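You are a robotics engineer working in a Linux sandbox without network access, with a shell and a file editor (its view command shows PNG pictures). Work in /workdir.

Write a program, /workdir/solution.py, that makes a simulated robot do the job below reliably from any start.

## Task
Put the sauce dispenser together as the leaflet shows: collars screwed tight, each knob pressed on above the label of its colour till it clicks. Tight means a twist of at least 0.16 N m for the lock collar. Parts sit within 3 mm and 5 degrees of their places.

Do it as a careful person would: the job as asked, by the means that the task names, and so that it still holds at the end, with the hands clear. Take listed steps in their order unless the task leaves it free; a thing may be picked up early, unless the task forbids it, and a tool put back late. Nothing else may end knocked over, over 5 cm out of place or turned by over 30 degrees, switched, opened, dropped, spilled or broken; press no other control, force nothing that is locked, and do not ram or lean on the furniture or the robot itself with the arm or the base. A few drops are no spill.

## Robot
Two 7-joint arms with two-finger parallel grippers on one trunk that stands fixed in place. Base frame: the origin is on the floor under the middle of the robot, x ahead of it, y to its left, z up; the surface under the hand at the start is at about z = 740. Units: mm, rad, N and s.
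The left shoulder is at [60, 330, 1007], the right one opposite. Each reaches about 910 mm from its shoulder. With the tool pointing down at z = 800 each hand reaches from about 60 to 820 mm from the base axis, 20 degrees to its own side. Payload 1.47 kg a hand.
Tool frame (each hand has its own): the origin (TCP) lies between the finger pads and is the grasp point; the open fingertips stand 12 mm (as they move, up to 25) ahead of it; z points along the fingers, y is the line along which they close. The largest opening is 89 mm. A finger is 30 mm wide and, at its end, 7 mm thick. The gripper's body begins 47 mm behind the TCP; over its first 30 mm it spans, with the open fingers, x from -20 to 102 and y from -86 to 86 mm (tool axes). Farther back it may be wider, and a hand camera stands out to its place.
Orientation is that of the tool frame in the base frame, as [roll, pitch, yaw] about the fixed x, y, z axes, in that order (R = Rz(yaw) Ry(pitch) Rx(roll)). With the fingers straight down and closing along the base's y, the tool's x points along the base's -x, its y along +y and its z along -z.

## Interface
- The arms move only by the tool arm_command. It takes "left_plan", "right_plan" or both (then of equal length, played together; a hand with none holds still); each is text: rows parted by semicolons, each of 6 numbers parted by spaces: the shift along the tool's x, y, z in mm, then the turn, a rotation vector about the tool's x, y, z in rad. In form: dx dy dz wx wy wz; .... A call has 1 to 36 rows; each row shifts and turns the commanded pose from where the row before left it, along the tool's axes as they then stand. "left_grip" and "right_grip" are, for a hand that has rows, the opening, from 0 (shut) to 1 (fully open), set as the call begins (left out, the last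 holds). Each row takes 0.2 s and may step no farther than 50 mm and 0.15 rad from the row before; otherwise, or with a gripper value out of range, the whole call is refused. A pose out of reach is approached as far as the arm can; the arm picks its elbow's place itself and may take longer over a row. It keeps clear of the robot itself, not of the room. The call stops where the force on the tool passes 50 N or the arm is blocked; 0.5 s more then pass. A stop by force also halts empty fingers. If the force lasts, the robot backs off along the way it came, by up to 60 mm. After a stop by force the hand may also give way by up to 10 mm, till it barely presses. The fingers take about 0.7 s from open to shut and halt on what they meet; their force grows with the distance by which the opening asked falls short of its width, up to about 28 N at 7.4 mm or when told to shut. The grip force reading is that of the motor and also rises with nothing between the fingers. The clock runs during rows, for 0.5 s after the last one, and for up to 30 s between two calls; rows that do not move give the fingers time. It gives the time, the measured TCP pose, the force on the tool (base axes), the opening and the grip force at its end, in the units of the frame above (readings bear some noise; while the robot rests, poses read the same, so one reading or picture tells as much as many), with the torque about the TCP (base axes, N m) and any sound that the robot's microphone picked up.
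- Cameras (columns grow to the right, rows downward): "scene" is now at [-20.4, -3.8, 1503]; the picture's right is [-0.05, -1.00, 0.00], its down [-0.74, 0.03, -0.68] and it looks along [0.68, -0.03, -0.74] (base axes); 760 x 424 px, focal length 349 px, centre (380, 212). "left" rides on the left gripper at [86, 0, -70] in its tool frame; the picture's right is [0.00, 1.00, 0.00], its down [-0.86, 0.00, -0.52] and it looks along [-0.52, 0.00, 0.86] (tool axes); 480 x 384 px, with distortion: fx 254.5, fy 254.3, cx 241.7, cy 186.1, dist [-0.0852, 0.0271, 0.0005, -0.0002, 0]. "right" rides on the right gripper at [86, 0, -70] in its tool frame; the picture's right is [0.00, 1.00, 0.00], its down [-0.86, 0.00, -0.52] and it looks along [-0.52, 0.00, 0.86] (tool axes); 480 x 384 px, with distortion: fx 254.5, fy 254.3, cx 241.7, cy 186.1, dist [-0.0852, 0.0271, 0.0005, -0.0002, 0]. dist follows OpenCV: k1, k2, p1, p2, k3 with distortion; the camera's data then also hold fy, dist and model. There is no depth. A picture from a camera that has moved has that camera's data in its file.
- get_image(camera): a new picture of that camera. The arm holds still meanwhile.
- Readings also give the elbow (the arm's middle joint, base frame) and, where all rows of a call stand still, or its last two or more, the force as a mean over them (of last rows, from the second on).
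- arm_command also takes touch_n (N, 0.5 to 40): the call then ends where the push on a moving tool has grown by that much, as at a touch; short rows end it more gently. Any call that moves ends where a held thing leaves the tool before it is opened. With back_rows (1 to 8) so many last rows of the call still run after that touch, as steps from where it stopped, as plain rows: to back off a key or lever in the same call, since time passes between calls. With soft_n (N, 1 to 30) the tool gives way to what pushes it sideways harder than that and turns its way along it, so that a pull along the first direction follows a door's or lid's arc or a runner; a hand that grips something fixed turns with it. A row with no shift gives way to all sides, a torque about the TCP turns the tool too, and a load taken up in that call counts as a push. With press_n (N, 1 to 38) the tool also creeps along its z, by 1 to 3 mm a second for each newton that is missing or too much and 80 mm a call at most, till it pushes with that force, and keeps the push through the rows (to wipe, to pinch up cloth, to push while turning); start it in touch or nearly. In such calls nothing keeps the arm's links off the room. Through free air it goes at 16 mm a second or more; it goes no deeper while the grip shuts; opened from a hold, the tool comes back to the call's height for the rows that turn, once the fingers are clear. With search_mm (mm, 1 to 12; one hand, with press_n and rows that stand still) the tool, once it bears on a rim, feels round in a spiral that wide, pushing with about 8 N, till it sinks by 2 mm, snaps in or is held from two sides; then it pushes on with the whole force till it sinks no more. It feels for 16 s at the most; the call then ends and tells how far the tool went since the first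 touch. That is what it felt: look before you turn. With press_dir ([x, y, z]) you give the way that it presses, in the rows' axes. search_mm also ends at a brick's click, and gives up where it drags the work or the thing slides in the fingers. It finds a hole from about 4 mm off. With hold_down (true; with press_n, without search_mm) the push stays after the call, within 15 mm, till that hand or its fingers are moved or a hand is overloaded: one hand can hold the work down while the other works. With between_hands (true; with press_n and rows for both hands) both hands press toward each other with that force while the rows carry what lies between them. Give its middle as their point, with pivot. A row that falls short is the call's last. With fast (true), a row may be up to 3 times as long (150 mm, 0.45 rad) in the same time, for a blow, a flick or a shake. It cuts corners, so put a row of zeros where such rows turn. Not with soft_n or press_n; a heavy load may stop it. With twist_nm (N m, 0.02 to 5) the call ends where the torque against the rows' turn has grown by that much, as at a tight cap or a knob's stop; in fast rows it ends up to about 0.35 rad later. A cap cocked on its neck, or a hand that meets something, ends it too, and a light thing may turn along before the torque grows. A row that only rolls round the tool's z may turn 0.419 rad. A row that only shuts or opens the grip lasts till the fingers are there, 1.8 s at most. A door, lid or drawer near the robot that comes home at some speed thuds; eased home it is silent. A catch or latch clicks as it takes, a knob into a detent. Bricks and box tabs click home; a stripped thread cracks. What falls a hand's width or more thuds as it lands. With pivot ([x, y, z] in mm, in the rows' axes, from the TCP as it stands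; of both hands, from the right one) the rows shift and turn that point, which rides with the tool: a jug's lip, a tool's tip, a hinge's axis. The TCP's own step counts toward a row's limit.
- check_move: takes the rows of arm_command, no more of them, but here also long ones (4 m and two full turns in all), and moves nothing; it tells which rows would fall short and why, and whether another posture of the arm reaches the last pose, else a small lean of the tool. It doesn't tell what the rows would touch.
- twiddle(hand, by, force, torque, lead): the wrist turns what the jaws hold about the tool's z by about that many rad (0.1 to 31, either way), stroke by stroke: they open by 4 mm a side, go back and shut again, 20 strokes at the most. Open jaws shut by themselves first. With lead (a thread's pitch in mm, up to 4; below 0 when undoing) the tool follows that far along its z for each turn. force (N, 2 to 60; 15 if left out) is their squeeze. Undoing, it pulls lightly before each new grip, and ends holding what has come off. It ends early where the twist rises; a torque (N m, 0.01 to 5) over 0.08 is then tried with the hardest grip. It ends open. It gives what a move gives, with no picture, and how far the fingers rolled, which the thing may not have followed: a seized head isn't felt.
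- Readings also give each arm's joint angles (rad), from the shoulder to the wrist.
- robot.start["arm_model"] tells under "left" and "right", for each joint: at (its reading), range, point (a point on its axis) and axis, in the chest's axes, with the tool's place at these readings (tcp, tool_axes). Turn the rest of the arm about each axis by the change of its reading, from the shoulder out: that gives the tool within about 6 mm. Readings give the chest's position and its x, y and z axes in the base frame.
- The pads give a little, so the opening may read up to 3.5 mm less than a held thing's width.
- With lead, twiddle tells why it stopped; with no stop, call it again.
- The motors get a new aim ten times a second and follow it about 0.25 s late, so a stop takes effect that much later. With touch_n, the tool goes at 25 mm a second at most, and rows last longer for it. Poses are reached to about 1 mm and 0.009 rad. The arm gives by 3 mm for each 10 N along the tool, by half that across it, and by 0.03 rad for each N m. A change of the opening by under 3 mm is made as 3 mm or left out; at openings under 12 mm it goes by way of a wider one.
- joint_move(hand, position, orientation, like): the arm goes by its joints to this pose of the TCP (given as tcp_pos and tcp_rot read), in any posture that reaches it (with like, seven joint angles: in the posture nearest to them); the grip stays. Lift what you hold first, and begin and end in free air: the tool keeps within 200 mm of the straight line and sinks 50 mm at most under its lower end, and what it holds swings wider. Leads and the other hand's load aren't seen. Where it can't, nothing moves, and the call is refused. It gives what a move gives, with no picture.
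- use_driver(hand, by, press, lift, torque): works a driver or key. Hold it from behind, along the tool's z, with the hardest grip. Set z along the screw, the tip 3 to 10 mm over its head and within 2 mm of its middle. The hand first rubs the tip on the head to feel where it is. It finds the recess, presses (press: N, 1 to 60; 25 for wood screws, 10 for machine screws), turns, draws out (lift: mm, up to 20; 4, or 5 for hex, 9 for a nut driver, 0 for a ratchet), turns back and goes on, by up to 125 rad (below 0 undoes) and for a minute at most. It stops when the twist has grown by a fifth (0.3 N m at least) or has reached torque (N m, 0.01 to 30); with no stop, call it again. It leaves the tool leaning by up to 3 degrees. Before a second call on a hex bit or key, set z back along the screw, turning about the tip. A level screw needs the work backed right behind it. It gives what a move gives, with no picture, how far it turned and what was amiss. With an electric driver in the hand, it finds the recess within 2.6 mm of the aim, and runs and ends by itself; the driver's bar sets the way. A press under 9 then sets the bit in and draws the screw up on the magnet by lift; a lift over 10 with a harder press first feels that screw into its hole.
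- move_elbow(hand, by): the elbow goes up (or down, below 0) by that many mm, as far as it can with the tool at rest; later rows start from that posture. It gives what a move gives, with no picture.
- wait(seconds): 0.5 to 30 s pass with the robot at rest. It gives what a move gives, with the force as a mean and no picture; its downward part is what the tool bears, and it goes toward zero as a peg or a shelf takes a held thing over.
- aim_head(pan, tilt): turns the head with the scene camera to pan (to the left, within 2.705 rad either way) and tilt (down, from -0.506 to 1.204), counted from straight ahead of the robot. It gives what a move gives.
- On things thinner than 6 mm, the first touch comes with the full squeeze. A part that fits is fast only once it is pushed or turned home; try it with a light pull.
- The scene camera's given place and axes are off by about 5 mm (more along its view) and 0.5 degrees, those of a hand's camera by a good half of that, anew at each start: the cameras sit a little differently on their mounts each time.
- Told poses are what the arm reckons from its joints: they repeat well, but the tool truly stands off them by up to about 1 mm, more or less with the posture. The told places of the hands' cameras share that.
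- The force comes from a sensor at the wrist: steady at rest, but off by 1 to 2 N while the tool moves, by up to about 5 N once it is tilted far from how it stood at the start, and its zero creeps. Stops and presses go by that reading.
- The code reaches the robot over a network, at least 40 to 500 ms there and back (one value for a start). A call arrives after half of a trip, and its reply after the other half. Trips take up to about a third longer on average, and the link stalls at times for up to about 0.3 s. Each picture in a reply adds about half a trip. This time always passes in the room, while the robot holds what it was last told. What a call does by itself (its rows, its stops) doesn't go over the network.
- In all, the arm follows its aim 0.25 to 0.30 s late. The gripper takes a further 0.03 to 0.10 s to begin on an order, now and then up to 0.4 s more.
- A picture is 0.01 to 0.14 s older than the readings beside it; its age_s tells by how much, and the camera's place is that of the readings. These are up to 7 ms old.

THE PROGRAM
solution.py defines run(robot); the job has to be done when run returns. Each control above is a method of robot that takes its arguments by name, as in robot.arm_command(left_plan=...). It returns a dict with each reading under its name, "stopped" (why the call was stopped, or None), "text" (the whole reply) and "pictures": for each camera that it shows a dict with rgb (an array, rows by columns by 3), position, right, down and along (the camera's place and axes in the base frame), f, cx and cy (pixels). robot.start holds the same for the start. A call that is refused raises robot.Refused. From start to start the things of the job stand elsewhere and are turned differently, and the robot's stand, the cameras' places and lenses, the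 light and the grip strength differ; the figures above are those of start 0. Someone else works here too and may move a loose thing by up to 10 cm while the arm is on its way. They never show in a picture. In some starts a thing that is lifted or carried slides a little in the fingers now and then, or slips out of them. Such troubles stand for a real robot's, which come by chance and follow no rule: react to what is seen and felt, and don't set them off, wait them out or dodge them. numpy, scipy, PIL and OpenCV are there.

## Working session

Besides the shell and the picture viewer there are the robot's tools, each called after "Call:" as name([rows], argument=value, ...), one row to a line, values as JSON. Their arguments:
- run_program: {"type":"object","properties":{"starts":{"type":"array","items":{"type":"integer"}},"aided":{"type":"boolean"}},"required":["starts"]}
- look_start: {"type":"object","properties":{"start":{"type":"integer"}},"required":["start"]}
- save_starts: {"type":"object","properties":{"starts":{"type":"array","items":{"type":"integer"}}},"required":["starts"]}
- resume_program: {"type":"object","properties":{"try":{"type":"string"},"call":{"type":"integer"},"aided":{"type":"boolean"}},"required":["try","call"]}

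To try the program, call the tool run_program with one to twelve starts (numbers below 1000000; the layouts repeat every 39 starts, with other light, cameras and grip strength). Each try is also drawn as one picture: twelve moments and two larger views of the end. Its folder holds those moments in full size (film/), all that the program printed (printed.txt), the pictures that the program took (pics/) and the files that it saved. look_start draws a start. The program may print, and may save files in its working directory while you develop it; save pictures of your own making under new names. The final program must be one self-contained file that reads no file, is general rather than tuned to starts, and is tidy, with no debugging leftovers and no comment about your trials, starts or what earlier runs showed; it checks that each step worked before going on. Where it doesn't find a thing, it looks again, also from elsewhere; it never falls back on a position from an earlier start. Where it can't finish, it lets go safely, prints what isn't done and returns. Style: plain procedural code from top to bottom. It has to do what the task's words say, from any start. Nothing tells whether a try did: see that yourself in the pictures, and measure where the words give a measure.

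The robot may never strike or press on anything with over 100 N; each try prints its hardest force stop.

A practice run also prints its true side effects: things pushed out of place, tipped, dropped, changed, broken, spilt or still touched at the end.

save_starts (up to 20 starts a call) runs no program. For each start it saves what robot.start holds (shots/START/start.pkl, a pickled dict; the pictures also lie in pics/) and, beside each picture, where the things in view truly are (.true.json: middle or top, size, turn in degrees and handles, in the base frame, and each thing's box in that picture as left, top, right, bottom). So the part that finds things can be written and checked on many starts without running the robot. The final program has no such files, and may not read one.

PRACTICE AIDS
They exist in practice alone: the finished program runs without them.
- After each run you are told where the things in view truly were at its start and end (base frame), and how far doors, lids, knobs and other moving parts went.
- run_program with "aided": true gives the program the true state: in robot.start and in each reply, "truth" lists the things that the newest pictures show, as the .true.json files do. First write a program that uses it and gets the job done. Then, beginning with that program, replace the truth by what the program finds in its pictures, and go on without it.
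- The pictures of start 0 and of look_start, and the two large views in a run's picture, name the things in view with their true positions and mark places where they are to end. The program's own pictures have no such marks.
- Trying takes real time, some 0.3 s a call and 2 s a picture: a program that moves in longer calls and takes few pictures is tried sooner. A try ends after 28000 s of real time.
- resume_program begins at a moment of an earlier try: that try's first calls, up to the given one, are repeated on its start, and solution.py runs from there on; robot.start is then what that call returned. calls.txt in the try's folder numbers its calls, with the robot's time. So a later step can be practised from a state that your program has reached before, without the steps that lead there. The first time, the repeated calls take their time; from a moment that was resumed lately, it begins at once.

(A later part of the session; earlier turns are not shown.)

```bash
cd /workdir && cat src/g_task.py
```

```text
# ---------------------------------------------------------------- looking round

# Where the left hand's camera goes to see the table: x, y, heading and lean. The right one mirrors it.
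SURVEY = ((570, 130, 0, 0.45), (540, 390, 0, 0.45), (740, 390, 0, 0.45),
          (640, 400, 1.4, 0.15), (760, 130, 0, 0.4), (620, 85, -1.4, 0.1))


def survey_pose(hand, stop, nearer=0):
    x, y, heading, lean = stop
    return camera_pose((x - nearer, y * SIDE[hand], 1070), heading * SIDE[hand], lean)


def survey(hands, nearer=0):
    """Views of the whole table, taken by hands that are already high above it."""
    views = {hand: [] for hand in hands}
    for stop in SURVEY:
        ends = {hand: (hand, tool_of(hand), survey_pose(hand, stop, nearer)) for hand in hands}
        count = max(row_count(*ends[hand], 46) for hand in hands)
        command("arm_command", **{hand + "_grip": 1.0 for hand in hands},
                **{hand + "_plan": plan_text(rows_between(*ends[hand], count)) for hand in hands})
        for hand in hands:
            views[hand].append(look(hand))
    return views


def take_stock():
    """Both hands look over the table; the same pictures calibrate their cameras. Returns all their views."""
    for hand in SIDE:
        take_posture(hand, survey_pose(hand, SURVEY[0]), [0.5, -0.2, -0.1, 2.3, -0.4, 0.6, 0.7])
    views = {hand: [] for hand in SIDE}
    for nearer in (0, 50, 100):
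        qualities = []
        for hand, new in survey(SIDE, nearer).items():
            JOB["mount"][hand], quality = calibrate(views[hand] + new)
            views[hand] = [make_view(v, v["tool"], v["width"], JOB["mount"][hand]) for v in views[hand] + new]
            qualities.append(quality)
        if min(qualities) > 0.5 and find_everything(views):
            return views["left"] + views["right"]
    raise Trouble("the dispenser and its trays are not to be seen")


def look_down_from(hand, point, heights, leans=(0.4, 0.54, 0.2, 0.0)):
    """A view with the camera straight over a point, from the first pose that is clear and in reach, or None."""
    opening = None if hand in JOB["held"] else 89
    things, points = near_to(obstacles(), point, 260), load_points(hand, opening or reading(hand, "width"))
    for z in heights:
        for lean in leans:
            for turn in (0, 0.6, -0.6, 1.2, -1.2):
                pose = camera_pose((point[0], point[1], z), bearing(hand, point) + turn, lean)
                if spare_reach(hand, pose) > 8 and clearance(place(pose, points), things) > 15:
                    travel(hand, pose, opening=opening)
                    return look(hand)
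    return None


def close_view(hand, point):
    """A close view from straight above by a hand, else by the other one; None if neither gets there."""
    for looker in (hand, OTHER[hand]):
        view = look_down_from(looker, point, range(int(point[2]) + 160, 1100, 30))
        if view is not None:
            return view
    return None


def measure_loose(kind, pose, view):
    """The pose of a loose part from a close view of where it is thought to be, or None."""
    if view is None:
        return None
    if kind == "ball":
        area, poses = around(pose[:3, 3], 40), [frame((0, 0, pose[2, 3]))]
        found = peaks(patch_responses(kind, [view], area, poses, pose[2, 3] + 8), area, poses, 4)
        found = [at for at, merit in found if merit > 0.175 and np.linalg.norm((at - pose)[:2, 3]) < 8]
        return fit_resting(kind, found[0], [view], 5)[0] if found else None
    pose, quality = fit_resting(kind, pose, [view], 10)
    return pose if quality > (0.25 if is_lying(pose) else 0.33) else None


def inspect(key, spot, views):
    """How a part rests near a spot, by a close view together with those at hand; None if it is not there."""
    kind, view = key[1], close_view(key[0], spot)
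    if view is not None:
        for pose in candidates(key, views + [view], around(spot, 110), fallen=True):
            if np.linalg.norm((middle_of(kind, pose) - spot)[:2]) < 25:
                pose = measure_loose(kind, pose, view)
                return None if pose is None else right_way_up(kind, pose, view, views + [view])
    return None


def search_for(key):
    """Look over the table for a part, with the other hand too if need be. Returns whether it was found."""
    hand, views = key[0], []
    for looker, nearer in ((hand, 0), (OTHER[hand], 0), (hand, 80)):
        travel(looker, survey_pose(looker, SURVEY[0], nearer), opening=89)
        views += survey([looker], nearer)[looker]
        for guess in candidates(key, views, AREA, fallen=True)[:3]:
            JOB["sought"][key].append(middle_of(key[1], guess))
            pose = inspect(key, JOB["sought"][key][-1], views)
            if pose is not None:
                JOB["things"][key] = pose
                return True
    return False


def find_labels(views):
    """Read which well is whose, with a look at each long side if the views at hand do not show it."""
    body = JOB["things"]["", "body"]
    pose, wells, plain = read_labels(views, body)
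    for side in sorted((-1, 1), key=lambda side: place(body, (0, side, 0))[0]):
        for out in (200, 170, 140):
            if plain < 0.25:
                point = place(body, (0, side * out, 0))
                view = look_down_from("left" if point[1] > 0 else "right", point, [1040], leans=[0.54])
                views = views + [view] * (view is not None)
                pose, wells, plain = read_labels(views, body)
    if plain < 0.12:
        raise Trouble("the labels could not be read")
    JOB["things"]["", "body"] = pose
    JOB["well"] = {hand: wells[JOB["colour"][hand]] for hand in SIDE}


# ---------------------------------------------------------------- the dispenser's body

def well_pose(hand, body=None):
    return (JOB["things"]["", "body"] if body is None else body) @ frame((JOB["well"][hand], 0, 0))


def body_model():
    """The dispenser's outline from above, with the lids that are on it."""
    edges = MODELS["body"]["edges"]
    for hand, x in JOB["well"].items():
        if (hand, "lid") in JOB["done"]:
            lid = MODELS["lid"]["edges"] + (x, 0, PARTS["lid"]["seat"], 0, 0, 0, 0)
            edges = np.vstack([edges[edges[:, 0] * x < 0], lid])
    return model([edges], MODELS["body"]["solids"])


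def measure_body(hand):
    """Look at the dispenser from over a hand's well; if it has been moved, so has all that is on it."""
    things, shape = JOB["things"], body_model()
    for heights in ([1030, 1060, 1090], [1090, 1060], [1060]):
        body, view = things["", "body"], look_down_from(hand, well_pose(hand)[:3, 3], heights)
        if view is None:
            break
        pose, quality = fit(shape, body, [view], [4, 4, 0.4, 0, 0, 0.03], span=12)
        if quality < 0.4:
            pose, quality = find_flat(shape, [view], BODY_AREA, TABLE, 88)
            if quality < 0.3:
                continue
            pose = pose @ frame((0, 0, 0), np.pi * (pose[:3, 0] @ body[:3, 0] < 0))
        moved = np.linalg.norm((pose - body)[:2, 3])
        things["", "body"] = pose
        for key in things.keys() & JOB["done"] if moved > 4 else ():
            things[key] = at_height(pose, body[2, 3]) @ np.linalg.inv(body) @ things[key]
        if moved < 30:
            JOB["overhead"][hand] = view
            return
    raise Trouble("the dispenser is not to be seen")


def out_of_reach(body):
    """By how much the wells and spouts lie too far from the arms that serve them."""
    return max(np.linalg.norm((place(well_pose(hand, body), spot) - shoulder(hand))[:2]) - limit
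               for hand in SIDE for spot, limit in (((0, 0, 0), 662), ((0, -58, 0), 690)))


def plan_slide():
    """The shortest clear slide of the dispenser that brings both wells within reach."""
    body = JOB["things"]["", "body"]
    edge = place(body, rectangle(-121, 121, -71, 71, 5, 0, 0, 6)[:, :3])
    things = near_to(obstacles(skip=[("", "body")]), body[:3, 3], 400)
    parts = [(hull_of(key[1]), pose) for key, pose in JOB["things"].items() if key[1] in STEPS]
    needed = min(clearance(edge, things) - 1.5, 8)
    shifts = [np.array([x, y, 0]) for x in range(0, -241, -6) for y in range(-120, 121, 6)]
    best, best_cost = None, np.inf
    for shift in sorted((s for s in shifts if out_of_reach(frame(s) @ body) < -3), key=np.linalg.norm):
        if np.linalg.norm(shift) > best_cost:
            break
        cost = np.linalg.norm(shift) + 2 * max(30 - clearance(edge + shift, parts), 0)
        swept = np.vstack([edge + shift * share for share in np.linspace(0, 1, 16)])
        if cost < best_cost and clearance(swept, things) > needed:
            best, best_cost = shift, cost
    if best is None:
        raise Trouble("there is no room to bring the dispenser within reach")
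    return best


def slide_body(hand):
    """Take the dispenser by the wall between its wells and draw it nearer."""
    body, shift = JOB["things"]["", "body"], plan_slide()
    holds = [body @ tool_pose((0, y, 84), heading, lean) for lean in (0, 0.2, 0.4, 0.55)
             for y in (0, -25, 25, -45, 45) for heading in (np.pi / 2, -np.pi / 2)]
    holds = [hold for hold in holds if spare_reach(hand, raised(hold, 45)) > 8 and abs(twist_of(hand, hold)) < 2.2]
    if not holds:
        raise Trouble("the dispenser is out of reach")
    travel(hand, raised(holds[0], 45), opening=34)
    if not feel_down(hand, 45, force=6) and 3 < grip(hand, 0) < 16:
        goal = tool_of(hand)[:3, 3] + shift
        play(hand, shift_rows(hand, shift, 8))
        # The arm gives under the drag: pull on by as much, then take the strain off again.
        lag = np.clip(goal - tool_of(hand)[:3, 3], -15, 15) * (1, 1, 0)
        play(hand, shift_rows(hand, lag, 4) + [np.zeros(6)] + shift_rows(hand, -lag, 4))
        JOB["things"]["", "body"] = frame((shift + tool_of(hand)[:3, 3] - goal) * (1, 1, 0)) @ body
    grip(hand, 34)
    lift(hand, 45)


def bring_body_within_reach():
    if out_of_reach(JOB["things"]["", "body"]) < 6:
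        return
    hand = min(SIDE, key=lambda side: np.linalg.norm(JOB["things"]["", "body"][:3, 3] - shoulder(side)))
    for _ in range(5):
        measure_body(hand)
        if out_of_reach(JOB["things"]["", "body"]) < 6:
            return
        slide_body(hand)
    raise Trouble("the dispenser could not be brought within reach")


# ---------------------------------------------------------------- picking up

def is_standing(pose):
    return tilt_of(pose) < 0.12


def hover_height(kind):
    """How far over its grip the hand stops for a last look at a part."""
    return max(PARTS[kind]["height"] - PARTS[kind]["tips"][0] + 20, 40)


def tightness(gap):
    """The cost of passing something at a distance."""
    return 0.5 * max(10 - gap, 0) ** 2 + 25 * max(2 - gap, 0) if gap > 0 else np.inf


def holds_on(kind, tilt):
    """Ways for the tool to meet a part, with their costs: the part's axis is z, and the camera is on its +x side."""
    part, holds = PARTS[kind], []
    if tilt < 1:
        leans, heights, depths = (0, 0.2, -0.2, 0.38, -0.38, 0.55), np.add(part["tips"], 8), [8]
        offsets = {"lid": [0], "ball": (0, 5, -5, 9, -9), "collar": (0, 6, -6), "knob": (0, 6, -6)}.get(kind, (0, 5, -5))
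    else:
        # The hand comes in aslant, so that it can turn the part by a quarter and still stay off the table.
        leans = [way * (tilt - slant) for way in (1, -1) for slant in (0.38, 0.5, 0.65, 0.8, 0.95, 1.1)]
        heights, depths, offsets = FALLEN_GRIPS[kind], (9, 5), (0, 5, -5, 10, -10)
    for lean in leans:
        for rank, height in enumerate(heights):
            for depth in depths:
                holds += [(3 * rank + abs(offset) + depths[0] - depth,
                           tool_pose((0, 0, height), 0, lean) @ frame((-offset, 0, depth - fingertip(part["width"]))))
                          for offset in offsets]
    return holds


def grasp_options(hand, kind, pose):
    """Ways to grip a part, cheapest first, as cost, tool pose and opening."""
    spot, spins = (0, 0, 0), bearing(hand, pose[:3, 3]) - yaw_of(pose) + np.arange(-17, 18) * 0.18
    if kind == "lid":
        spot, spins = (0, -58.5, 0), (np.pi / 2, -np.pi / 2)
    elif is_lying(pose):
        spins = (0, np.pi)
    options, width = [], PARTS[kind]["width"]
    for cost, hold in holds_on(kind, tilt_of(pose)):
        if tilt_of(pose) > 1:
            rests = [(lie, lean) for lie, lean in ways_to_rest(kind, np.linalg.inv(hold)) if lie[0] < tilt_of(pose) - 1]
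            if not rests:
                continue
            cost += 80 * max(abs(rests[0][1]) - 1.0, 0)
        for spin in spins:
            tool = pose @ frame(spot, spin) @ hold
            slant = np.pi - tilt_of(tool)
            if slant < 1.2 and spare_reach(hand, raised(tool, hover_height(kind))) > 6:
                twist = abs(twist_of(hand, tool))
                total = cost + 40 * slant + 1.5 * twist + 10 * max(twist - 2.2, 0)
                options += [(total, tool, width + 17), (total + 5, tool, width + 9)] * int(twist < MOST_TWIST)
    return sorted(options, key=lambda option: option[0])


def plan_grasp(hand, key):
    """The tool pose and opening with which a hand grips a part with the most room, or None."""
    kind, pose = key[1], JOB["things"][key]
    middle, above = middle_of(kind, pose), hover_height(kind)
    things = near_to(obstacles(skip=[key]), middle, 200 if is_standing(pose) else 380)
    things = [(solids, at) for solids, at in things if kind != "ball" or np.linalg.norm((at - pose)[:2, 3]) > 4]
    own, floor = MODELS[kind]["solids"] or HULLS[kind], floor_under(middle)
    shut, opened, ranked = hand_points(PARTS[kind]["width"]), {}, []
    for cost, tool, opening in grasp_options(hand, kind, pose):
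        if len(ranked) >= 8 and cost > ranked[7][0]:
            break
        if opening not in opened:
            opened[opening] = np.vstack([shut, hand_points(opening)])
        points = place(tool, opened[opening])
        if points[:, 2].min() < floor + 0.5 or distance_to(own, place(np.linalg.inv(pose), points)).min() < -1.5:
            continue
        if kind == "lid":
            cost += 100 * (abs(twist_of(hand, well_pose(key[0]) @ np.linalg.inv(pose) @ tool)) > MOST_TWIST)
        sight = np.linspace(middle, place(raised(tool, above), NOMINAL_MOUNT[:3, 3]), 12)[2:]
        cost += tightness(clearance(points, things)) + 10 * (clearance(sight, things) < 8)
        if cost < np.inf:
            ranked = sorted(ranked + [(cost, tool, opening)], key=lambda option: option[0])
    for _, tool, opening in ranked[:8]:
        make_way(hand)
        if in_reach(hand, route(hand, raised(tool, above), opening) + [tool]):
            return tool, opening
    return None


def give_up_place(key, why):
    del JOB["things"][key]
    raise Trouble(why % key[1])


def measure_from_above(key):
    kind, pose = key[1], JOB["things"][key]
    JOB["things"][key] = pose = measure_loose(kind, pose, close_view(key[0], middle_of(kind, pose)))
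< truncated lines 317-463 >
...{"lid": 0.01, "barrel": 0.04}.get(kind, 0)]
    found = []
    for drop in range(0, slide + 1, 5):
        start, pivot = raised(view["tool"] @ held, -drop), view["tool"] @ frame((0, 0, 15))
        pose, quality = fit(MODELS[kind], start, [view], spread, span=14, pivot=pivot)
        found.append((quality - 0.008 * drop, pose))
    quality, pose = max(found, key=lambda match: match[0])
    if quality > 0.25:
        JOB["held"][hand]["pose"] = np.linalg.inv(view["tool"]) @ pose


def measure_seated(hand, kind, view, spread=None):
    """Match a thing at a hand's well to a view, together with the last one from above if it has not moved since."""
    key = key_of(hand, kind)
    shape, start = MODELS["stem" if kind == "plunger" else kind], JOB["things"][key]
    others = [(MODELS[k]["solids"], JOB["things"][h, k]) for h, k in JOB["done"]
              if k in ("lid", "collar") and (h, k) != key]
    if hand in JOB["held"]:
        others.append((hull_of(JOB["held"][hand]["kind"]), held_pose(hand)))
    pose, quality = fit(shape, start, [view], spread or SPREADS[kind], span=8, others=others)
    if hand in JOB["held"] and np.linalg.norm((pose - start)[:2, 3]) < 1.5:
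        view["load"] = others.pop()
        pose, quality = fit(shape, start, [JOB["overhead"][hand], view], SPREADS[kind], span=4, others=others)
    return pose, quality


def measure_target(hand, kind, view):
    """Update the pose of the thing that a part goes into. Returns whether it was seen."""
    pose, quality = measure_seated(hand, kind, view)
    if quality > 0.3:
        JOB["things"][key_of(hand, kind)] = pose
    return quality > 0.3


def gate_pose(hand, gate):
    """Where a part's foot is as it comes to a gate."""
    kind, height = gate[:2]
    target = well_pose(hand) if kind == "body" else JOB["things"][hand, kind]
    seat = 0 if kind == "body" else PARTS[kind]["seat"]
    return frame((*place(target, (0, 0, height))[:2], TABLE + seat + height), yaw_of(target))


def plan_insertion(hand, kind):
    """How far to turn a part about the upright so that the hand has the most room while putting it in."""
    held, entry = JOB["held"][hand]["pose"], gate_pose(hand, GATES[kind][0])
    things = near_to(obstacles(skip=[(hand, "plunger"), (hand, "barrel"), (hand, "collar")]), entry[:3, 3], 200)
    points = hand_points(PARTS[kind]["width"] + 12)
    count = {"lid": 1, "barrel": 4}.get(kind, 24)
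    ranked = []
    for turn in np.arange(count) * 2 * np.pi / count:
        tool = entry @ frame((0, 0, 0), turn) @ np.linalg.inv(held)
        gap = clearance(place(raised(tool, TABLE + PARTS[kind]["rest"] - entry[2, 3]), points), things)
        twist, short = abs(twist_of(hand, tool)), max(8 - spare_reach(hand, raised(tool, 40)), 0)
        ranked.append((min(tightness(gap), 100) + 3 * twist + 500 * (twist > MOST_TWIST) + 20 * short, turn))
    return min(ranked)[1]


def tool_over(hand, gate, turn, height, aim=(0, 0)):
    """The tool pose that holds the part upright at some height over a gate."""
    foot = frame((*aim, height)) @ gate_pose(hand, gate) @ frame((0, 0, 0), turn)
    return foot @ np.linalg.inv(JOB["held"][hand]["pose"])


def chance(misses, play_room, doubt):
    """How likely a part goes in when it is set down off the middle."""
    return 1 / (1 + np.exp((np.linalg.norm(misses, axis=-1) - play_room) / doubt))


def pass_gate(hand, gate, turn):
    """Lower the part through a gate. Each time it lands on the rim, that rules out some places for the opening."""
    target, _, play_room, sway = gate
    along, across = (OFFSETS @ unit(tool_of(hand)[:2, axis]) for axis in (0, 1))
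    belief = (1 + (along / 1.8) ** 2 + (across / 1.1) ** 2) ** -3
    height = 13 if JOB["held"][hand]["kind"] == "spring" else 5
    for attempt in range(14):
        aim = OFFSETS[np.argmax(chance(OFFSETS[:, None] - OFFSETS, play_room, 0.25) @ belief)]
        nudge = sway * (0, 0, 1, -1, 0, 2, -2)[attempt % 7]
        align(hand, tool_over(hand, gate, turn + nudge, height, aim), JOB["held"][hand]["pose"][:3, 3])
        rim = gate_pose(hand, gate)[:3, 3]
        touched = feel_down(hand, 0, held_pose(hand)[2, 3] - rim[2] + 6.5)
        offset = held_pose(hand)[:3, 3] - rim
        if not touched or offset[2] < -3.5:
            return
        if gate is GATES["collar"][-1]:
            # A collar that has met its thread would lift the barrel, so it feels its way without being lifted.
            play(hand, [np.zeros(6)] * 2, press_n=8, search_mm=3)
            return
        belief *= 1 - 0.85 * chance(OFFSETS - offset[:2], play_room, 0.15)
        slid = raised(held_pose(hand), -max(offset[2], 0))
        JOB["held"][hand]["pose"] = np.linalg.inv(tool_of(hand)) @ slid
        lift(hand, 7 - min(offset[2], 0), pace=7)
        view = look(hand)
        measure_held(hand, view, 0)
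        measure_target(hand, target, view)
    raise Trouble("the %s does not go in" % JOB["held"][hand]["kind"])


def approach(hand, kind):
    """Carry a part over its well and measure both. Returns how the part is turned there."""
    gate = GATES[kind][0]
    for _ in range(3):
        turn = plan_insertion(hand, kind)
        travel(hand, tool_over(hand, gate, turn, 35 if gate[0] == "plunger" else 24), pace=36)
        view = look(hand)
        measure_held(hand, view, 10)
        if measure_target(hand, gate[0], view):
            return turn
        measure_body(hand)
    raise Trouble("the place for the %s is not to be seen" % kind)


def insert(hand, kind):
    """Lower a part into its well till it rests there, or can drop the rest of the way. The fingers keep hold."""
    turn, gates, rest = approach(hand, kind), GATES[kind], TABLE + PARTS[kind]["rest"]
    if kind == "ball":
        move(hand, tool_over(hand, gates[0], turn, 10), pace=12)
    else:
        pass_gate(hand, gates[0], turn)
    for gate in gates[1:]:
        feel_down(hand, held_pose(hand)[2, 3] - gate_pose(hand, gate)[2, 3] - 9, force=6)
        view = look(hand)
        measure_held(hand, view, 0)
        measure_target(hand, gate[0], view)
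        pass_gate(hand, gate, turn)
    way = held_pose(hand)[2, 3] - rest
    if kind in ("ball", "spring"):
        feel_down(hand, way)
    elif way > 1.5 and not feel_down(hand, way - 4, min(way, 4) + 5):
        raise Trouble("the %s finds nothing to rest on" % kind)


def screw_collar(hand):
    """Turn the collar down the barrel's thread, stroke by stroke, till it is tight."""
    axis, width = gate_pose(hand, GATES["collar"][-1])[:3, 3], PARTS["collar"]["width"]
    axis[:2] += np.clip(well_pose(hand)[:2, 3] - axis[:2], -1.2, 1.2)
    lead, turned = 3.0 / (2 * np.pi), 0.0
    for _ in range(7):
        z = axis[2] - 3.5 - min(turned, 12.5) * lead + fingertip(width)
        start = tool_pose((axis[0], axis[1], z), bearing(hand, axis) + 2.3)
        back = pose_numbers(hand, start)[3] - pose_numbers(hand, tool_of(hand))[3]
        if turned:
            play(hand, [(0, 0, 0, 0, 0, -back / 14)] * 14)
        move(hand, start)
        if abs(grip(hand, 0) - width) > 4:
            grip(hand, width + 9)
            raise Trouble("the jaws did not close on the collar")
        steps = []
        while sum(steps) < 4.5:
            steps.append(0.25 if turned + sum(steps) < 10.5 else 0.125)
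        before = pose_numbers(hand, tool_of(hand))[3]
        stopped = play(hand, [(0, 0, step * lead, 0, 0, step) for step in steps], twist_nm=0.1)
        tight = bool(stopped) and tighten(hand)
        turned += before - pose_numbers(hand, tool_of(hand))[3]
        grip(hand, width + 9)
        if tight:
            # The barrel has turned along until its flange met the rails: set it midway between them again.
            grip(hand, 0)
            play(hand, [(0, 0, 0, 0, 0, -0.0125)] * 4)
            grip(hand, width + 9)
            return turned
    raise Trouble("the collar does not come tight")


def tighten(hand):
    """Turn on in small steps. Returns whether the twist has come well over what counts as tight."""
    for _ in range(12):
        play(hand, [(0, 0, 0, 0, 0, 0.05), np.zeros(6)])
        if reading(hand, "torque")[2] > 0.24:
            return True
    return False


def press_knob(hand):
    """Press on the knob's top with the shut fingertips till it clicks."""
    top = place(JOB["things"][hand, "plunger"], (0, 0, 95)) + (0, 0, 15)
    grip(hand, 0)
    move(hand, tool_pose(top + (0, 0, fingertip(0) + 7), pose_numbers(hand, tool_of(hand))[3]), pace=12)
    if feel_down(hand, 0, 14, force=3):
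        for force in (26, 36):
            if "snap" not in JOB["heard"]:
                play(hand, [np.zeros(6)] * 8, press_n=force)
    lift(hand, 30)
    if "snap" not in JOB["heard"]:
        raise Trouble("the knob did not click")


# ---------------------------------------------------------------- checking, and the job as a whole

def look_into_well(hand, kind):
    """A view from straight over the well, as near as the parts in it allow."""
    centre = well_pose(hand) if kind == "lid" else JOB["things"][hand, "barrel"]
    view = look_down_from(hand, centre[:3, 3], range(1000, 1100, 15))
    if view is None:
        raise Trouble("the %s well is out of reach" % hand)
    return view


def bore_contrast(hand, kind, view):
    """How much brighter than the bore's wall the place of the ball or of the spring's top coil looks from above."""
    barrel = measure_seated(hand, "barrel", view)[0]
    height, radii = (22, (0.5, 2, 3.5)) if kind == "ball" else (68, (10, 11, 12))
    rings = [ring(radius, height, spacing=1e3)[:, :3] for radius in radii] + [ring(13, 90, spacing=1e3)[:, :3]]
    light = sample(view["smooth"], project(view, place(barrel, rings))).mean(-1)
    return light[:3].max(0).mean() / light[3].mean()


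def seen_at_well(hand, kind, view):
    """The pose in which a view from above shows a part at its well, or None."""
    things, seat = JOB["things"], JOB["things"][hand, kind]
    if kind in ("ball", "spring"):
        gain = bore_contrast(hand, kind, view) / bore_contrast(hand, kind, JOB["overhead"][hand])
        return seat if gain > {"ball": 1.35, "spring": 1.1}[kind] else None
    found, spread = [], np.add(SPREADS[kind], (0.5, 0.5, 2, 0.015, 0.015, 0)).tolist()
    for rise in (0, 6, 12):
        things[hand, kind] = raised(seat, rise)
        pose, quality = measure_seated(hand, kind, view, spread)
        found.append((quality - 0.006 * rise, pose))
    things[hand, kind] = seat
    quality, pose = max(found, key=lambda match: match[0])
    return pose if quality > 0.38 else None


def check_seat(hand, kind):
    """Whether a look from above shows a part in its well, as deep as it goes by itself.

    If it is not, it counts as loose again: where it shows, or else at a place that has yet to be found.
    """
    things, key, part = JOB["things"], (hand, kind), PARTS[kind]
    pose = things.get(key, gate_pose(hand, GATES[kind][0]))
    things[key] = frame((*pose[:2, 3], TABLE + part["seat"]), yaw_of(pose))
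    view = look_into_well(hand, kind)
    pose = seen_at_well(hand, kind, view)
    if pose is None:
        del things[key]
    elif not part["seat"] - 3.5 < pose[2, 3] - TABLE < part["rest"] + 3.5 or tilt_of(pose) > 0.05:
        things[key] = pose
    else:
        note_targets(hand, kind, view)
        return True
    return False


def note_targets(hand, kind, view):
    """Measure, in a view from above, what the next part will go into."""
    JOB["overhead"][hand] = view
    for following in STEPS[STEPS.index(kind) + 1:][:1]:
        for target in {gate[0] for gate in GATES[following]}:
            measure_target(hand, target, view)


def put_in(hand, kind):
    """Fetch a part, put it into its well and let go. The fingers stay round a collar."""
    if kind == "lid":
        measure_body(hand)
        if not JOB["done"]:
            bring_body_within_reach()
    JOB["heard"] = ""
    fetch(hand, kind)
    insert(hand, kind)
    let_go(hand, 10, 0 if kind == "collar" else hover_height(kind))


def make_fast(hand, kind):
    """Finish a step once the part is in its well, and check it: by the thread's turns, by the click or by a look."""
    if kind == "collar":
        screw_collar(hand)
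        lift(hand, 80, pace=30)
        JOB["things"][hand, kind] = at_height(JOB["things"][hand, kind], TABLE + PARTS[kind]["seat"])
        note_targets(hand, kind, look_into_well(hand, kind))
    elif kind == "knob":
        press_knob(hand)
    elif not check_seat(hand, kind):
        raise Trouble("the %s is not seen in its place" % kind)


def install(hand, kind):
    """Do one step of the leaflet at one well, with a few tries. Returns whether it is done."""
    key, JOB["left_over_well"] = (hand, kind), False
    for attempt in range(6):
        try:
            for holder in list(JOB["held"]):
                set_down(holder)
            if attempt:
                park(hand)
            if not (JOB["left_over_well"] and check_seat(hand, kind)):
                if key not in JOB["things"] and not search_for(key):
                    # A ball or spring that left the fingers over the bore and is nowhere else can only be inside.
                    return kind in ("ball", "spring") and JOB["left_over_well"]
                put_in(hand, kind)
            elif kind not in ("collar", "knob"):
                return True
            make_fast(hand, kind)
            return True
        except Trouble as trouble:
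            print("%s pump: %s" % (JOB["colour"][hand], trouble))
    return False


def assemble():
    find_labels(take_stock())
    bring_body_within_reach()
    hands = list(SIDE)
    for kind in STEPS:
        for hand in hands:
            if not install(hand, kind):
                raise Trouble("the %s of the %s pump could not be fitted" % (kind, JOB["colour"][hand]))
            JOB["done"].append((hand, kind))
        hands.reverse()


def withdraw():
    """Set down what is still held, and take both hands clear of the work."""
    for hand in sorted(SIDE, key=lambda side: side not in JOB["held"]):
        for _ in range(2):
            try:
                if hand in JOB["held"]:
                    set_down(hand)
                park(hand)
                break
            except (Trouble, JOB["robot"].Refused) as trouble:
                print("%s hand: %s" % (hand, trouble))


def run(robot):
    steps = [(hand, kind) for kind in STEPS for hand in SIDE]
    JOB.clear()
    JOB.update(robot=robot, reading=robot.start, heard="", mount=dict.fromkeys(SIDE, NOMINAL_MOUNT), things={},
               sought={key: [] for key in steps}, held={}, done=[], overhead={})
    try:
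        assemble()
    except (Trouble, robot.Refused) as trouble:
        print("Stopped:", trouble)
    if "colour" in JOB:
        withdraw()
    left = ["%s (%s hand)" % (kind, hand) for hand, kind in steps if (hand, kind) not in JOB["done"]]
    print("Not done: " + ", ".join(left) if left else "The dispenser is assembled.")
```

```bash
cd /workdir && sed -n 310,470p src/g_task.py
```

```text
    del JOB["things"][key]
    raise Trouble(why % key[1])


def measure_from_above(key):
    kind, pose = key[1], JOB["things"][key]
    JOB["things"][key] = pose = measure_loose(kind, pose, close_view(key[0], middle_of(kind, pose)))
    if pose is None:
        give_up_place(key, "the %s is not where it was")


def reach_for(key):
    """Bring an open hand over a part and measure the part anew. Returns the hand, its grip's pose and its opening."""
    kind, things = key[1], JOB["things"]
    # Seen from the side, a spring's coils leave its middle in doubt.
    overhead = kind == "spring" or not is_standing(things[key])
    if overhead:
        measure_from_above(key)
    for hand in (key[0], OTHER[key[0]]):
        grasp = plan_grasp(hand, key)
        if grasp is not None:
            break
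    else:
        give_up_place(key, "there is no room to grip the %s")
    (tool, opening), before, above = grasp, things[key], hover_height(kind)
    travel(hand, raised(tool, above), opening=opening)
    if is_standing(before):
        pose = measure_loose(kind, before, look(hand))
        if pose is None:
            measure_from_above(key)
            travel(hand, raised(tool, above), opening=opening)
        elif not overhead or np.linalg.norm((pose - before)[:3, 3]) > 3.5:
            things[key] = pose
    change = things[key] @ np.linalg.inv(before) if kind == "lid" else frame((things[key] - before)[:3, 3])
    return hand, change @ tool, opening


def pick_up(key):
    """Lift a part with its own hand or, where that cannot get at it, with the other. Returns the hand."""
    kind = key[1]
    hand, tool, opening = reach_for(key)
    move(hand, raised(tool, hover_height(kind) - 12))
    feel_down(hand, tool_of(hand)[2, 3] - tool[2, 3], force=5)
    reached = tool_of(hand)
    if reached[2, 3] > tool[2, 3] + 3 or abs(grip(hand, 0) - PARTS[kind]["width"]) > 3.5:
        grip(hand, opening)
        move(hand, raised(tool, hover_height(kind)))
        give_up_place(key, "the jaws did not close on the %s")
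    pose = JOB["things"].pop(key)
    held = np.linalg.inv(tool) @ pose
    held[:3, 3] = place(np.linalg.inv(reached), pose[:3, 3]) * (1, 0, 1)
    JOB["held"][hand] = {"key": key, "kind": kind, "pose": held}
    lift(hand, 35, pace=15)
    return hand


def let_go(hand, play_room, rise):
    pose = held_pose(hand)
    key = part_leaves(hand)
    JOB["things"][key] = pose
    grip(hand, PARTS[key[1]]["width"] + play_room)
    if rise:
        lift(hand, rise)


def ways_to_rest(kind, held):
    """The ways in which a held part can be laid on a floor, upright first, each with the tool's lean for it."""
    ways, points = [], hand_points(PARTS[kind]["width"] + 24)
    tipped = np.arctan2(held[0, 2], -held[2, 2])
    for lie in [UPRIGHT] + [lies[kind] for lies in (ON_SIDE, UPSIDE_DOWN) if kind in lies]:
        for lean in sorted({wrap(tipped - lie[0]), wrap(tipped + lie[0])}, key=abs):
            tool = tool_pose((0, 0, 0), 0, lean)
            if abs(lean) < 1.25 and place(tool, points)[:, 2].min() - (tool @ held)[2, 3] + lie[1] > 1.5:
                ways.append((lie, lean))
    return ways


def free_spots(key, things):
    """Places on the table or a tray with room round them, in easy reach of the hand that needs the part."""
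    spots, room = [], 100 if key[1] == "lid" else 42
    for spot in box_points((400, 720, -450, 450, 0, 0), 20):
        spot[2] = floor_under(spot)
        reach = spare_reach(key[0], tool_pose(spot + (0, 0, 150), 0))
        if spot[2] < TABLE + 10 and 30 < reach < 350 and clearance(spot[None] + (0, 0, 5), things) > room:
            spots.append(spot)
    return spots


def plan_set_down(hand):
    """A tool pose that rests the held part on a free spot, as near upright as the grip allows, and how it rests."""
    key, kind, held = (JOB["held"][hand][name] for name in ("key", "kind", "pose"))
    things, points = obstacles(), hand_points(PARTS[kind]["width"] + 24)
    spots, now = free_spots(key, things), tool_of(hand)
    for lie, lean in ways_to_rest(kind, held):
        options, checks = [], 0
        for spot in spots:
            for twist in np.arange(-6, 7) * 0.4:
                tool = tool_pose((0, 0, 0), bearing(hand, spot) + twist, lean)
                tool[:3, 3] = spot + (0, 0, lie[1]) - (tool @ held)[:3, 3]
                if 15 < spare_reach(hand, raised(tool, 40)) < 380:
                    options.append((np.linalg.norm((tool - now)[:2, 3]) + 60 * abs(twist), tool))
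        for _, tool in sorted(options, key=lambda option: option[0]):
            if checks < 25 and clearance(place(tool, points), things) > 18:
                checks += 1
                if in_reach(hand, route(hand, raised(tool, 35), reading(hand, "width")) + [tool]):
                    return tool, lie
    raise Trouble("there is no room to set the %s down" % kind)


def set_down(hand):
    """Rest what a hand holds on a free spot, and leave the hand high over it."""
    key, kind = JOB["held"][hand]["key"], JOB["held"][hand]["kind"]
    tool, lie = plan_set_down(hand)
    travel(hand, raised(tool, 35), pace=36)
    feel_down(hand, 20, 27)
    let_go(hand, 24, PARTS[kind]["height"] + 25)
    pose = JOB["things"][key]
    middle = middle_of(kind, pose)
    yaw = np.arctan2(pose[1, 2], pose[0, 2]) if is_lying(pose) else yaw_of(pose)
    JOB["things"][key] = frame(middle * (1, 1, 0)) @ resting(kind, lie, floor_under(middle), yaw)


def fetch(hand, kind):
    """Take a part in hand, upright. One that has fallen, or that only the other hand gets at, is first set down anew."""
    for _ in range(4):
        standing, holder = is_standing(JOB["things"][hand, kind]), pick_up((hand, kind))
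        if standing and holder == hand:
            return
        set_down(holder)
        park(holder)
    raise Trouble("the %s could not be stood up" % kind)


# ---------------------------------------------------------------- putting in

# By how much an opening may lie off the place where it is seen.
OFFSETS = np.stack(np.meshgrid(*[np.arange(-4, 4.1, 0.25)] * 2), -1).reshape(-1, 2)
# How far each thing may be off its known pose when it is measured again.
SPREADS = {"body": [1, 1, 0.4, 0, 0, 0.006], "lid": [1, 1, 0.4, 0.003, 0.003, 0.01],
           "barrel": [1, 1, 0.4, 0.003, 0.003, 0.03], "plunger": [0.5, 0.5, 0.4, 0.01, 0.01, 0],
           "collar": [1, 1, 0.4, 0.003, 0.003, 0], "knob": [1, 1, 0.4, 0.003, 0.003, 0]}


def key_of(hand, kind):
    return ("", kind) if kind == "body" else (hand, kind)


def measure_held(hand, view, slide):
    """Update how the part lies in the fingers, where it can swing and may have slid down by up to `slide`."""
    kind, held = JOB["held"][hand]["kind"], JOB["held"][hand]["pose"]
    if kind in ("ball", "spring"):
        return
    swing = 0.02 if kind in ("collar", "knob") else 0.05
    spread = [1.2, 0.2, 2.0 if slide else 0.3, 0.004, swing, {"lid": 0.01, "barrel": 0.04}.get(kind, 0)]
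    found = []
    for drop in range(0, slide + 1, 5):
        start, pivot = raised(view["tool"] @ held, -drop), view["tool"] @ frame((0, 0, 15))
        pose, quality = fit(MODELS[kind], start, [view], spread, span=14, pivot=pivot)
        found.append((quality - 0.008 * drop, pose))
    quality, pose = max(found, key=lambda match: match[0])
    if quality > 0.25:
```

```bash
cd /workdir && cat tools/devtail.py tools/build.sh tools/ed.py tools/dev.py tools/lg.py tools/fallen.py; ls runs | tail -50
```

```text
# ======== development logging (not part of the final program)
import pickle as _pk, traceback as _tb, time as _tm
_LOG=[];_LINES=[];_TRUTH=[None]
_KIND={'sauce dispenser':'body','spout lid':'lid','pump barrel':'barrel','valve ball':'ball','pump spring':'spring','pump plunger':'plunger','lock collar':'collar','red pump knob':'knob','yellow pump knob':'knob'}
def _say(*a):
    _LINES.append('%6.1f #%d '%(JOB['reading']['t'],_N[0])+' '.join(str(x) for x in a))
_N=[0]
def _r(v,n=1): return np.round(np.asarray(v,float),n).tolist()
class _Robot:
    def __init__(s,r): s.r=r;s.start=r.start;s.Refused=r.Refused
    def __getattr__(s,name):
        def f(**kw):
            out=getattr(s.r,name)(**kw);_N[0]+=1
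            e={'n':_N[0],'call':name,'args':kw,'reply':{k:v for k,v in out.items() if k not in('pictures','text')}}
            if name=='get_image':
                h=kw['camera'];e['pic']={k:v for k,v in out['pictures'][h].items() if k!='rgb'};e['tool']=tool_of(h);e['width']=reading(h,'width');e['hand']=h;e['stage']=list(_STAGE)
                e['held']=JOB['held'].get(h);e['things']=dict(JOB['things']);_TRUTH[0]=out.get('truth')
            if name=='check_move' and 'every row' not in out['text']: _say('CHECK',out['text'][:200])
            if out.get('stopped') and 'as much as was asked' not in out['stopped']: _say('STOP',out['stopped'][:160])
            if out.get('heard'): _say('HEARD',out['heard'])
            if 'search_mm' in kw: _say('SEARCH',out['text'][:300])
            _LOG.append(e);return out
        return f
_STAGE=[]
def _err(kind,pose):
    best=None
    for t in _TRUTH[0] or []:
        if _KIND.get(t['name'])==kind:
            y=np.radians(t.get('yaw',0));c=np.array(t['centre'],float)
            mine=place(pose,{'lid':(0,-14,32.5),'body':(0,0,44)}.get(kind,(0,0,PARTS.get(kind,{}).get('height',0)/2)))
            d=mine-c
            if best is None or np.linalg.norm(d)<best[0]: best=(np.linalg.norm(d),'err %s yaw %.1f tilt %.1f/%s'%(_r(d),np.degrees(wrap(yaw_of(pose)-y,np.pi/2 if kind=='barrel' else 2*np.pi)) if kind in('lid','body','barrel') else 0,np.degrees(np.arccos(np.clip(pose[2,2],-1,1))),t.get('tilt')))
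    return best[1] if best else ''
def _wrap(name,after=None):
    f=globals()[name]
    def g(*a,**k):
        _STAGE.append((name,)+tuple(x for x in a if isinstance(x,str)))
        try: out=f(*a,**k)
        except Trouble as t:
            if not hasattr(t,'said'): t.said=1;_say('TROUBLE in',_STAGE[-1],t)
            raise
        finally: _STAGE.pop()
        if after: after(out,*a)
        return out
    globals()[name]=g
def _h(h): return 'F %s T %s w %s'%(_r(reading(h,'wrist_force')),_r(reading(h,'torque'),2),reading(h,'width'))
_Q=[0]
_fit0=fit
def fit(shape,start,views,spread,**k):
    pose,q=_fit0(shape,start,views,spread,**k);_Q[0]=q
    return pose,q
_wrap('plan_grasp',lambda o,h,k:_say('GRASP',h,k,_r(pose_numbers(h,o[0]),2),'tw %.2f open %.0f'%(twist_of(h,o[0]),o[1])))
_wrap('feel_down',lambda o,h,*a:_say('  feel','touched' if o else 'free','foot %s'%_r(held_pose(h)[:3,3]) if h in JOB['held'] else 'z %.1f'%tool_of(h)[2,3],_h(h)))
_wrap('plan_slide',lambda o:_say('SLIDE',o))
_wrap('measure_loose',lambda o,h,k,v:_say('  loose',k,'q %.2f'%_Q[0],_err(k,o)))
_wrap('measure_held',lambda o,h,v,s:_say('  held',JOB['held'][h][0],'q %.2f'%_Q[0],_err(JOB['held'][h][0],held_pose(h))))
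_wrap('measure_seated',lambda o,h,k,*a:_say('  seated',k,'q %.2f'%o[1],_r(o[0][:3,3]),_err(k,o[0])) if _STAGE[-1][0]!='bore_contrast' else 0)
_wrap('measure_body',lambda o,h:_say('  body q %.2f'%_Q[0],_err('body',JOB['things']['','body'])))
_wrap('bore_contrast',lambda o,h,k,v:_say('  bore',k,'%.3f'%o))
_wrap('screw_collar',lambda o,h:_say('  screwed',o))
_wrap('tighten',lambda o,h:_say('  tighten',o,_h(h)))
_wrap('verify',lambda o,h,k:_say('  verify',o))
_wrap('take_posture',lambda o,h,*a:_say('POSTURE',h,o,_r(reading(h,'joint angles'),2)) if _N[0]>3 else 0)
_wrap('install',lambda o,h,k:_say('DONE',h,k))
for _n in ('measure_target','pick_up','insert','press_knob','look_into_well','search_for','find_labels','slide_body','let_go','set_down','pass_gate','approach'): _wrap(_n)
_run0=run
def run(robot):
    t0=_tm.time()
    try: _run0(_Robot(robot))
    except Exception: print(_tb.format_exc()[-900:])
    finally:
        open('log.txt','w').write('\n'.join(_LINES));_pk.dump({'log':_LOG,'mount':JOB['mount']},open('log.pkl','wb'))
        print('done %d of 14, %d calls, sim %.0f s, real %.0f s'%(len(JOB['done']),_N[0],JOB['reading']['t'],_tm.time()-t0))
#!/bin/sh
cd /workdir; cat src/*.py > solution.py
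[ "$1" = final ] || cat tools/devtail.py $2 >> solution.py
python3 -m py_compile solution.py && wc -l solution.py
import re
def sub(path,a,b):
    path='/workdir/'+path;s=open(path).read();assert s.count(a)==1,(path,a[:80],s.count(a));open(path,'w').write(s.replace(a,b))
def put(path,name,text):
    """replace a top-level function by text"""
    path='/workdir/'+path;s=open(path).read()
    m=re.search(r'^def %s\(.*?(?=^\S|\Z)'%name,s,re.S|re.M) if 0 else None
    i=s.index('def %s('%name) if s.startswith('def %s('%name) else s.index('\ndef %s('%name)+1
    m=re.search(r'\n\n\n(?=\S)|\n*\Z',s[i:]);j=i+m.start()
    text=text.strip('\n')
    s=s[:i]+text+s[j:] if text else s[:i]+s[j:].lstrip('\n')
    open(path,'w').write(s.rstrip('\n')+'\n')
A,B,C,D,E,F,G=['src/'+n+'.py' for n in('a_head','b_geom','c_models','d_see','e_find','f_move','g_task')]
"""loads the src modules into one namespace, as the final file would"""
import glob,pickle,numpy as np
def build(skip=()):
    return ''.join(open(f).read() for f in sorted(glob.glob('/workdir/src/*.py')) if not any(s in f for s in skip))
exec(compile(build(),'solution','exec'))
np.set_printoptions(precision=2,suppress=True,linewidth=170)
SURVEYS=[0,6,23,19,1,4,10,15,18,21,24,25,29,33,37,38]
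def survey_data(s):
    return pickle.load(open(glob.glob(f'/workdir/runs/01[23]_start{s}/survey.pkl')[0],'rb'))
def truth_of(D):
    th={}
    for d in D:
        for t in d['truth'] or []: th[(t['name'],tuple(t['centre']))]=t
    return list(th.values())
KIND={'sauce dispenser':'body','spout lid':'lid','pump barrel':'barrel','valve ball':'ball','pump spring':'spring','pump plunger':'plunger','lock collar':'collar','red pump knob':'knob','yellow pump knob':'knob','first pump tray':'tray','second pump tray':'tray'}
def true_pose(t):
    k=KIND.get(t['name']);yaw=np.radians(t.get('yaw',0));c=np.array(t['centre'],float);c[2]=t.get('foot_top_z',[0])[0]
    if k=='lid': c[:2]+=14*np.array([-np.sin(yaw),np.cos(yaw)])
    return k,frame(c,yaw)
import cv2
def nominal():
    a=np.radians(31.14);N=np.eye(4);N[:3,:3]=np.array([[0,1,0],[-np.cos(a),0,-np.sin(a)],[-np.sin(a),0,np.cos(a)]]).T;N[:3,3]=[86,0,-70];return N
def told(p):
    T=np.eye(4);T[:3,:3]=Rotation.from_matrix(np.array([p['right'],p['down'],p['along']]).T).as_matrix();T[:3,3]=p['position'];return T
def overlay(view,items,scale=3,box=None,gamma=0.8,mask=False,pad=12):
    """items: (shape,pose[,others])"""
    px=[]
    for it in items:
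        P,_=outline(it[0],it[1],view,*it[2:]);px.append(project(view,P) if len(P) else np.zeros((0,2)))
    im=(255*(view['rgb']/255)**gamma).astype(np.uint8)[:,:,::-1].copy()
    if mask: im[view['clear']==0,1]//=2
    if box is None: box=(0,0,480,384)
    elif isinstance(box,int):
        c=project(view,place(items[0][1],[0,0,items[0][0]['edges'][:,2].mean()]));x0=int(np.clip(c[0]-box//2,0,480-box));y0=int(np.clip(c[1]-box//2,0,384-box));box=(x0,y0,x0+box,y0+box)
    im=cv2.resize(im[box[1]:box[3],box[0]:box[2]],None,fx=scale,fy=scale,interpolation=cv2.INTER_CUBIC)
    for k,p in enumerate(px):
        for u in p:
            q=(u-box[:2]+0.5)*scale-0.5
            cv2.circle(im,(int(q[0]*16),int(q[1]*16)),12,[(0,0,255),(0,200,0),(255,0,255),(255,128,0)][k%4],-1,cv2.LINE_AA,4)
    return im
def sheet(ims,cols,out='/tmp/m.png',labels=None):
    h=max(i.shape[0] for i in ims);w=max(i.shape[1] for i in ims);rows=(len(ims)+cols-1)//cols
    M=np.zeros((rows*h,cols*w,3),np.uint8)
    for k,i in enumerate(ims):
        i=i.copy()
        if labels: cv2.putText(i,str(labels[k]),(3,12),cv2.FONT_HERSHEY_SIMPLEX,0.42,(0,0,0),3);cv2.putText(i,str(labels[k]),(3,12),cv2.FONT_HERSHEY_SIMPLEX,0.42,(0,255,255),1)
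        M[(k//cols)*h:(k//cols)*h+i.shape[0],(k%cols)*w:(k%cols)*w+i.shape[1]]=i
    cv2.imwrite(out,M)
import json
def layout(s):
    th={}
    for c in ('scene','left','right'):
        for t in json.load(open(f'/workdir/shots/{s}/pics/000_{c}.true.json'))['things']: th[(t['name'],tuple(t['centre']))]=t
    return [x for x in map(true_pose,th.values()) if x[0]]
exec(open('/workdir/tools/dev.py').read())
import os
def load(run):
    d='/workdir/runs/'+run
    L=pickle.load(open(d+'/log.pkl','rb'));pics=sorted(f for f in glob.glob(d+'/pics/*.png') if not os.path.basename(f).startswith('000_'))
    E=[e for e in L['log'] if e['call']=='get_image']
    for e,f in zip(E,pics[-len(E):]): e['file']=f
    return L,E
def view_of(L,e,mount=None):
    p=dict(e['pic']);p['rgb']=cv2.imread(e['file'])[:,:,::-1].copy()
    v=make_view(p,e['tool'],e['width'],L['mount'][e['hand']] if mount is None else mount)
    return v
def truths(e,kind):
    return [t for t in e['reply'].get('truth') or [] if KIND.get(t['name'])==kind]
def nearest_truth(e,kind,p):
    T=truths(e,kind);return min(T,key=lambda t:np.linalg.norm(np.array(t['centre'][:2])-p[:2])) if T else None
def calls(run,a,b,hand):
    L,E=load(run)
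    for e in L['log']:
        if a<=e['n']<=b and hand+'_tcp_pos' in e['reply']:
            r=e['reply'];A=e['args'];pl=A.get(hand+'_plan','');rows=[list(map(float,x.split())) for x in pl.split(';')] if pl else []
            print(e['n'],'%.1f'%r['t'],len(rows),np.sum(rows,0) if rows else e['call'],{k:round(v,2) if isinstance(v,float) else v for k,v in A.items() if 'plan' not in k},np.array(r[hand+'_tcp_pos']),'%.3f'%r[hand+'_tcp_rot'][2],'F',np.array(r[hand+'_wrist_force']),'T%.2f'%r[hand+'_torque'][2],'w',r[hand+'_width'],(r.get('stopped') or '')[:30],r.get('heard') or '')
exec(open('/workdir/tools/lg.py').read())
RUNS=['019_start2']+['020_start%d'%s for s in (9,11,13,16,20)]
def scenes(runs=RUNS):
    """per run and hand: survey views, truths, close views; sets JOB"""
    for run in runs:
        L,E=load(run)
        E0=[e for e in E[:12]]
        JOB.clear();JOB.update(things={},misses={(h,k):[] for h in SIDE for k in STEPS},done=[],held={},mount=L['mount'])
        JOB['clutter']=find_clutter([view_of(L,e) for e in E0])
        for h in SIDE:
            S=[e for e in E if e['stage'] and e['stage'][0][0]=='final_survey' and e['hand']==h]
            C=[e for e in E if e['stage'] and e['stage'][0][0]=='final_close' and e['hand']==h]
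            JOB['things']={k:v for k,v in S[0]['things'].items() if k[1] in('body','tray','lid')}
            JOB['done']=[(x,'lid') for x in SIDE];JOB['colour']={'left':'red','right':'yellow'}
            T=[t for t in {(t['name'],tuple(t['centre'])):t for e in S for t in e['reply']['truth']}.values() if KIND.get(t['name']) in STEPS[1:]]
            yield run,h,[view_of(L,e) for e in S],T,[view_of(L,e) for e in C]
def own(T,h): return [t for t in T if (t['centre'][1]-station()[1,3])*SIDE[h]>0]
def close_view(C,t): return min(C,key=lambda v:np.linalg.norm(v['eye'][:2]-t['centre'][:2]))
013_start15
013_start18
013_start21
013_start24
013_start25
013_start29
013_start33
013_start37
013_start38
013_start4
014_start1
014_start2
014_start4
015_start1
015_start2
015_start4
016_start0
016_start1
016_start10
016_start2
017_start0
017_start10
017_start12
017_start2
017_start3
017_start5
017_start7
017_start8
018_start0
018_start14
018_start17
018_start19
018_start24
018_start3
018_start34
018_start5
018_start6
018_start7
018_start8
018_start9
019_start11
019_start13
019_start2
019_start9
020_start11
020_start13
020_start16
020_start20
020_start22
020_start9
```

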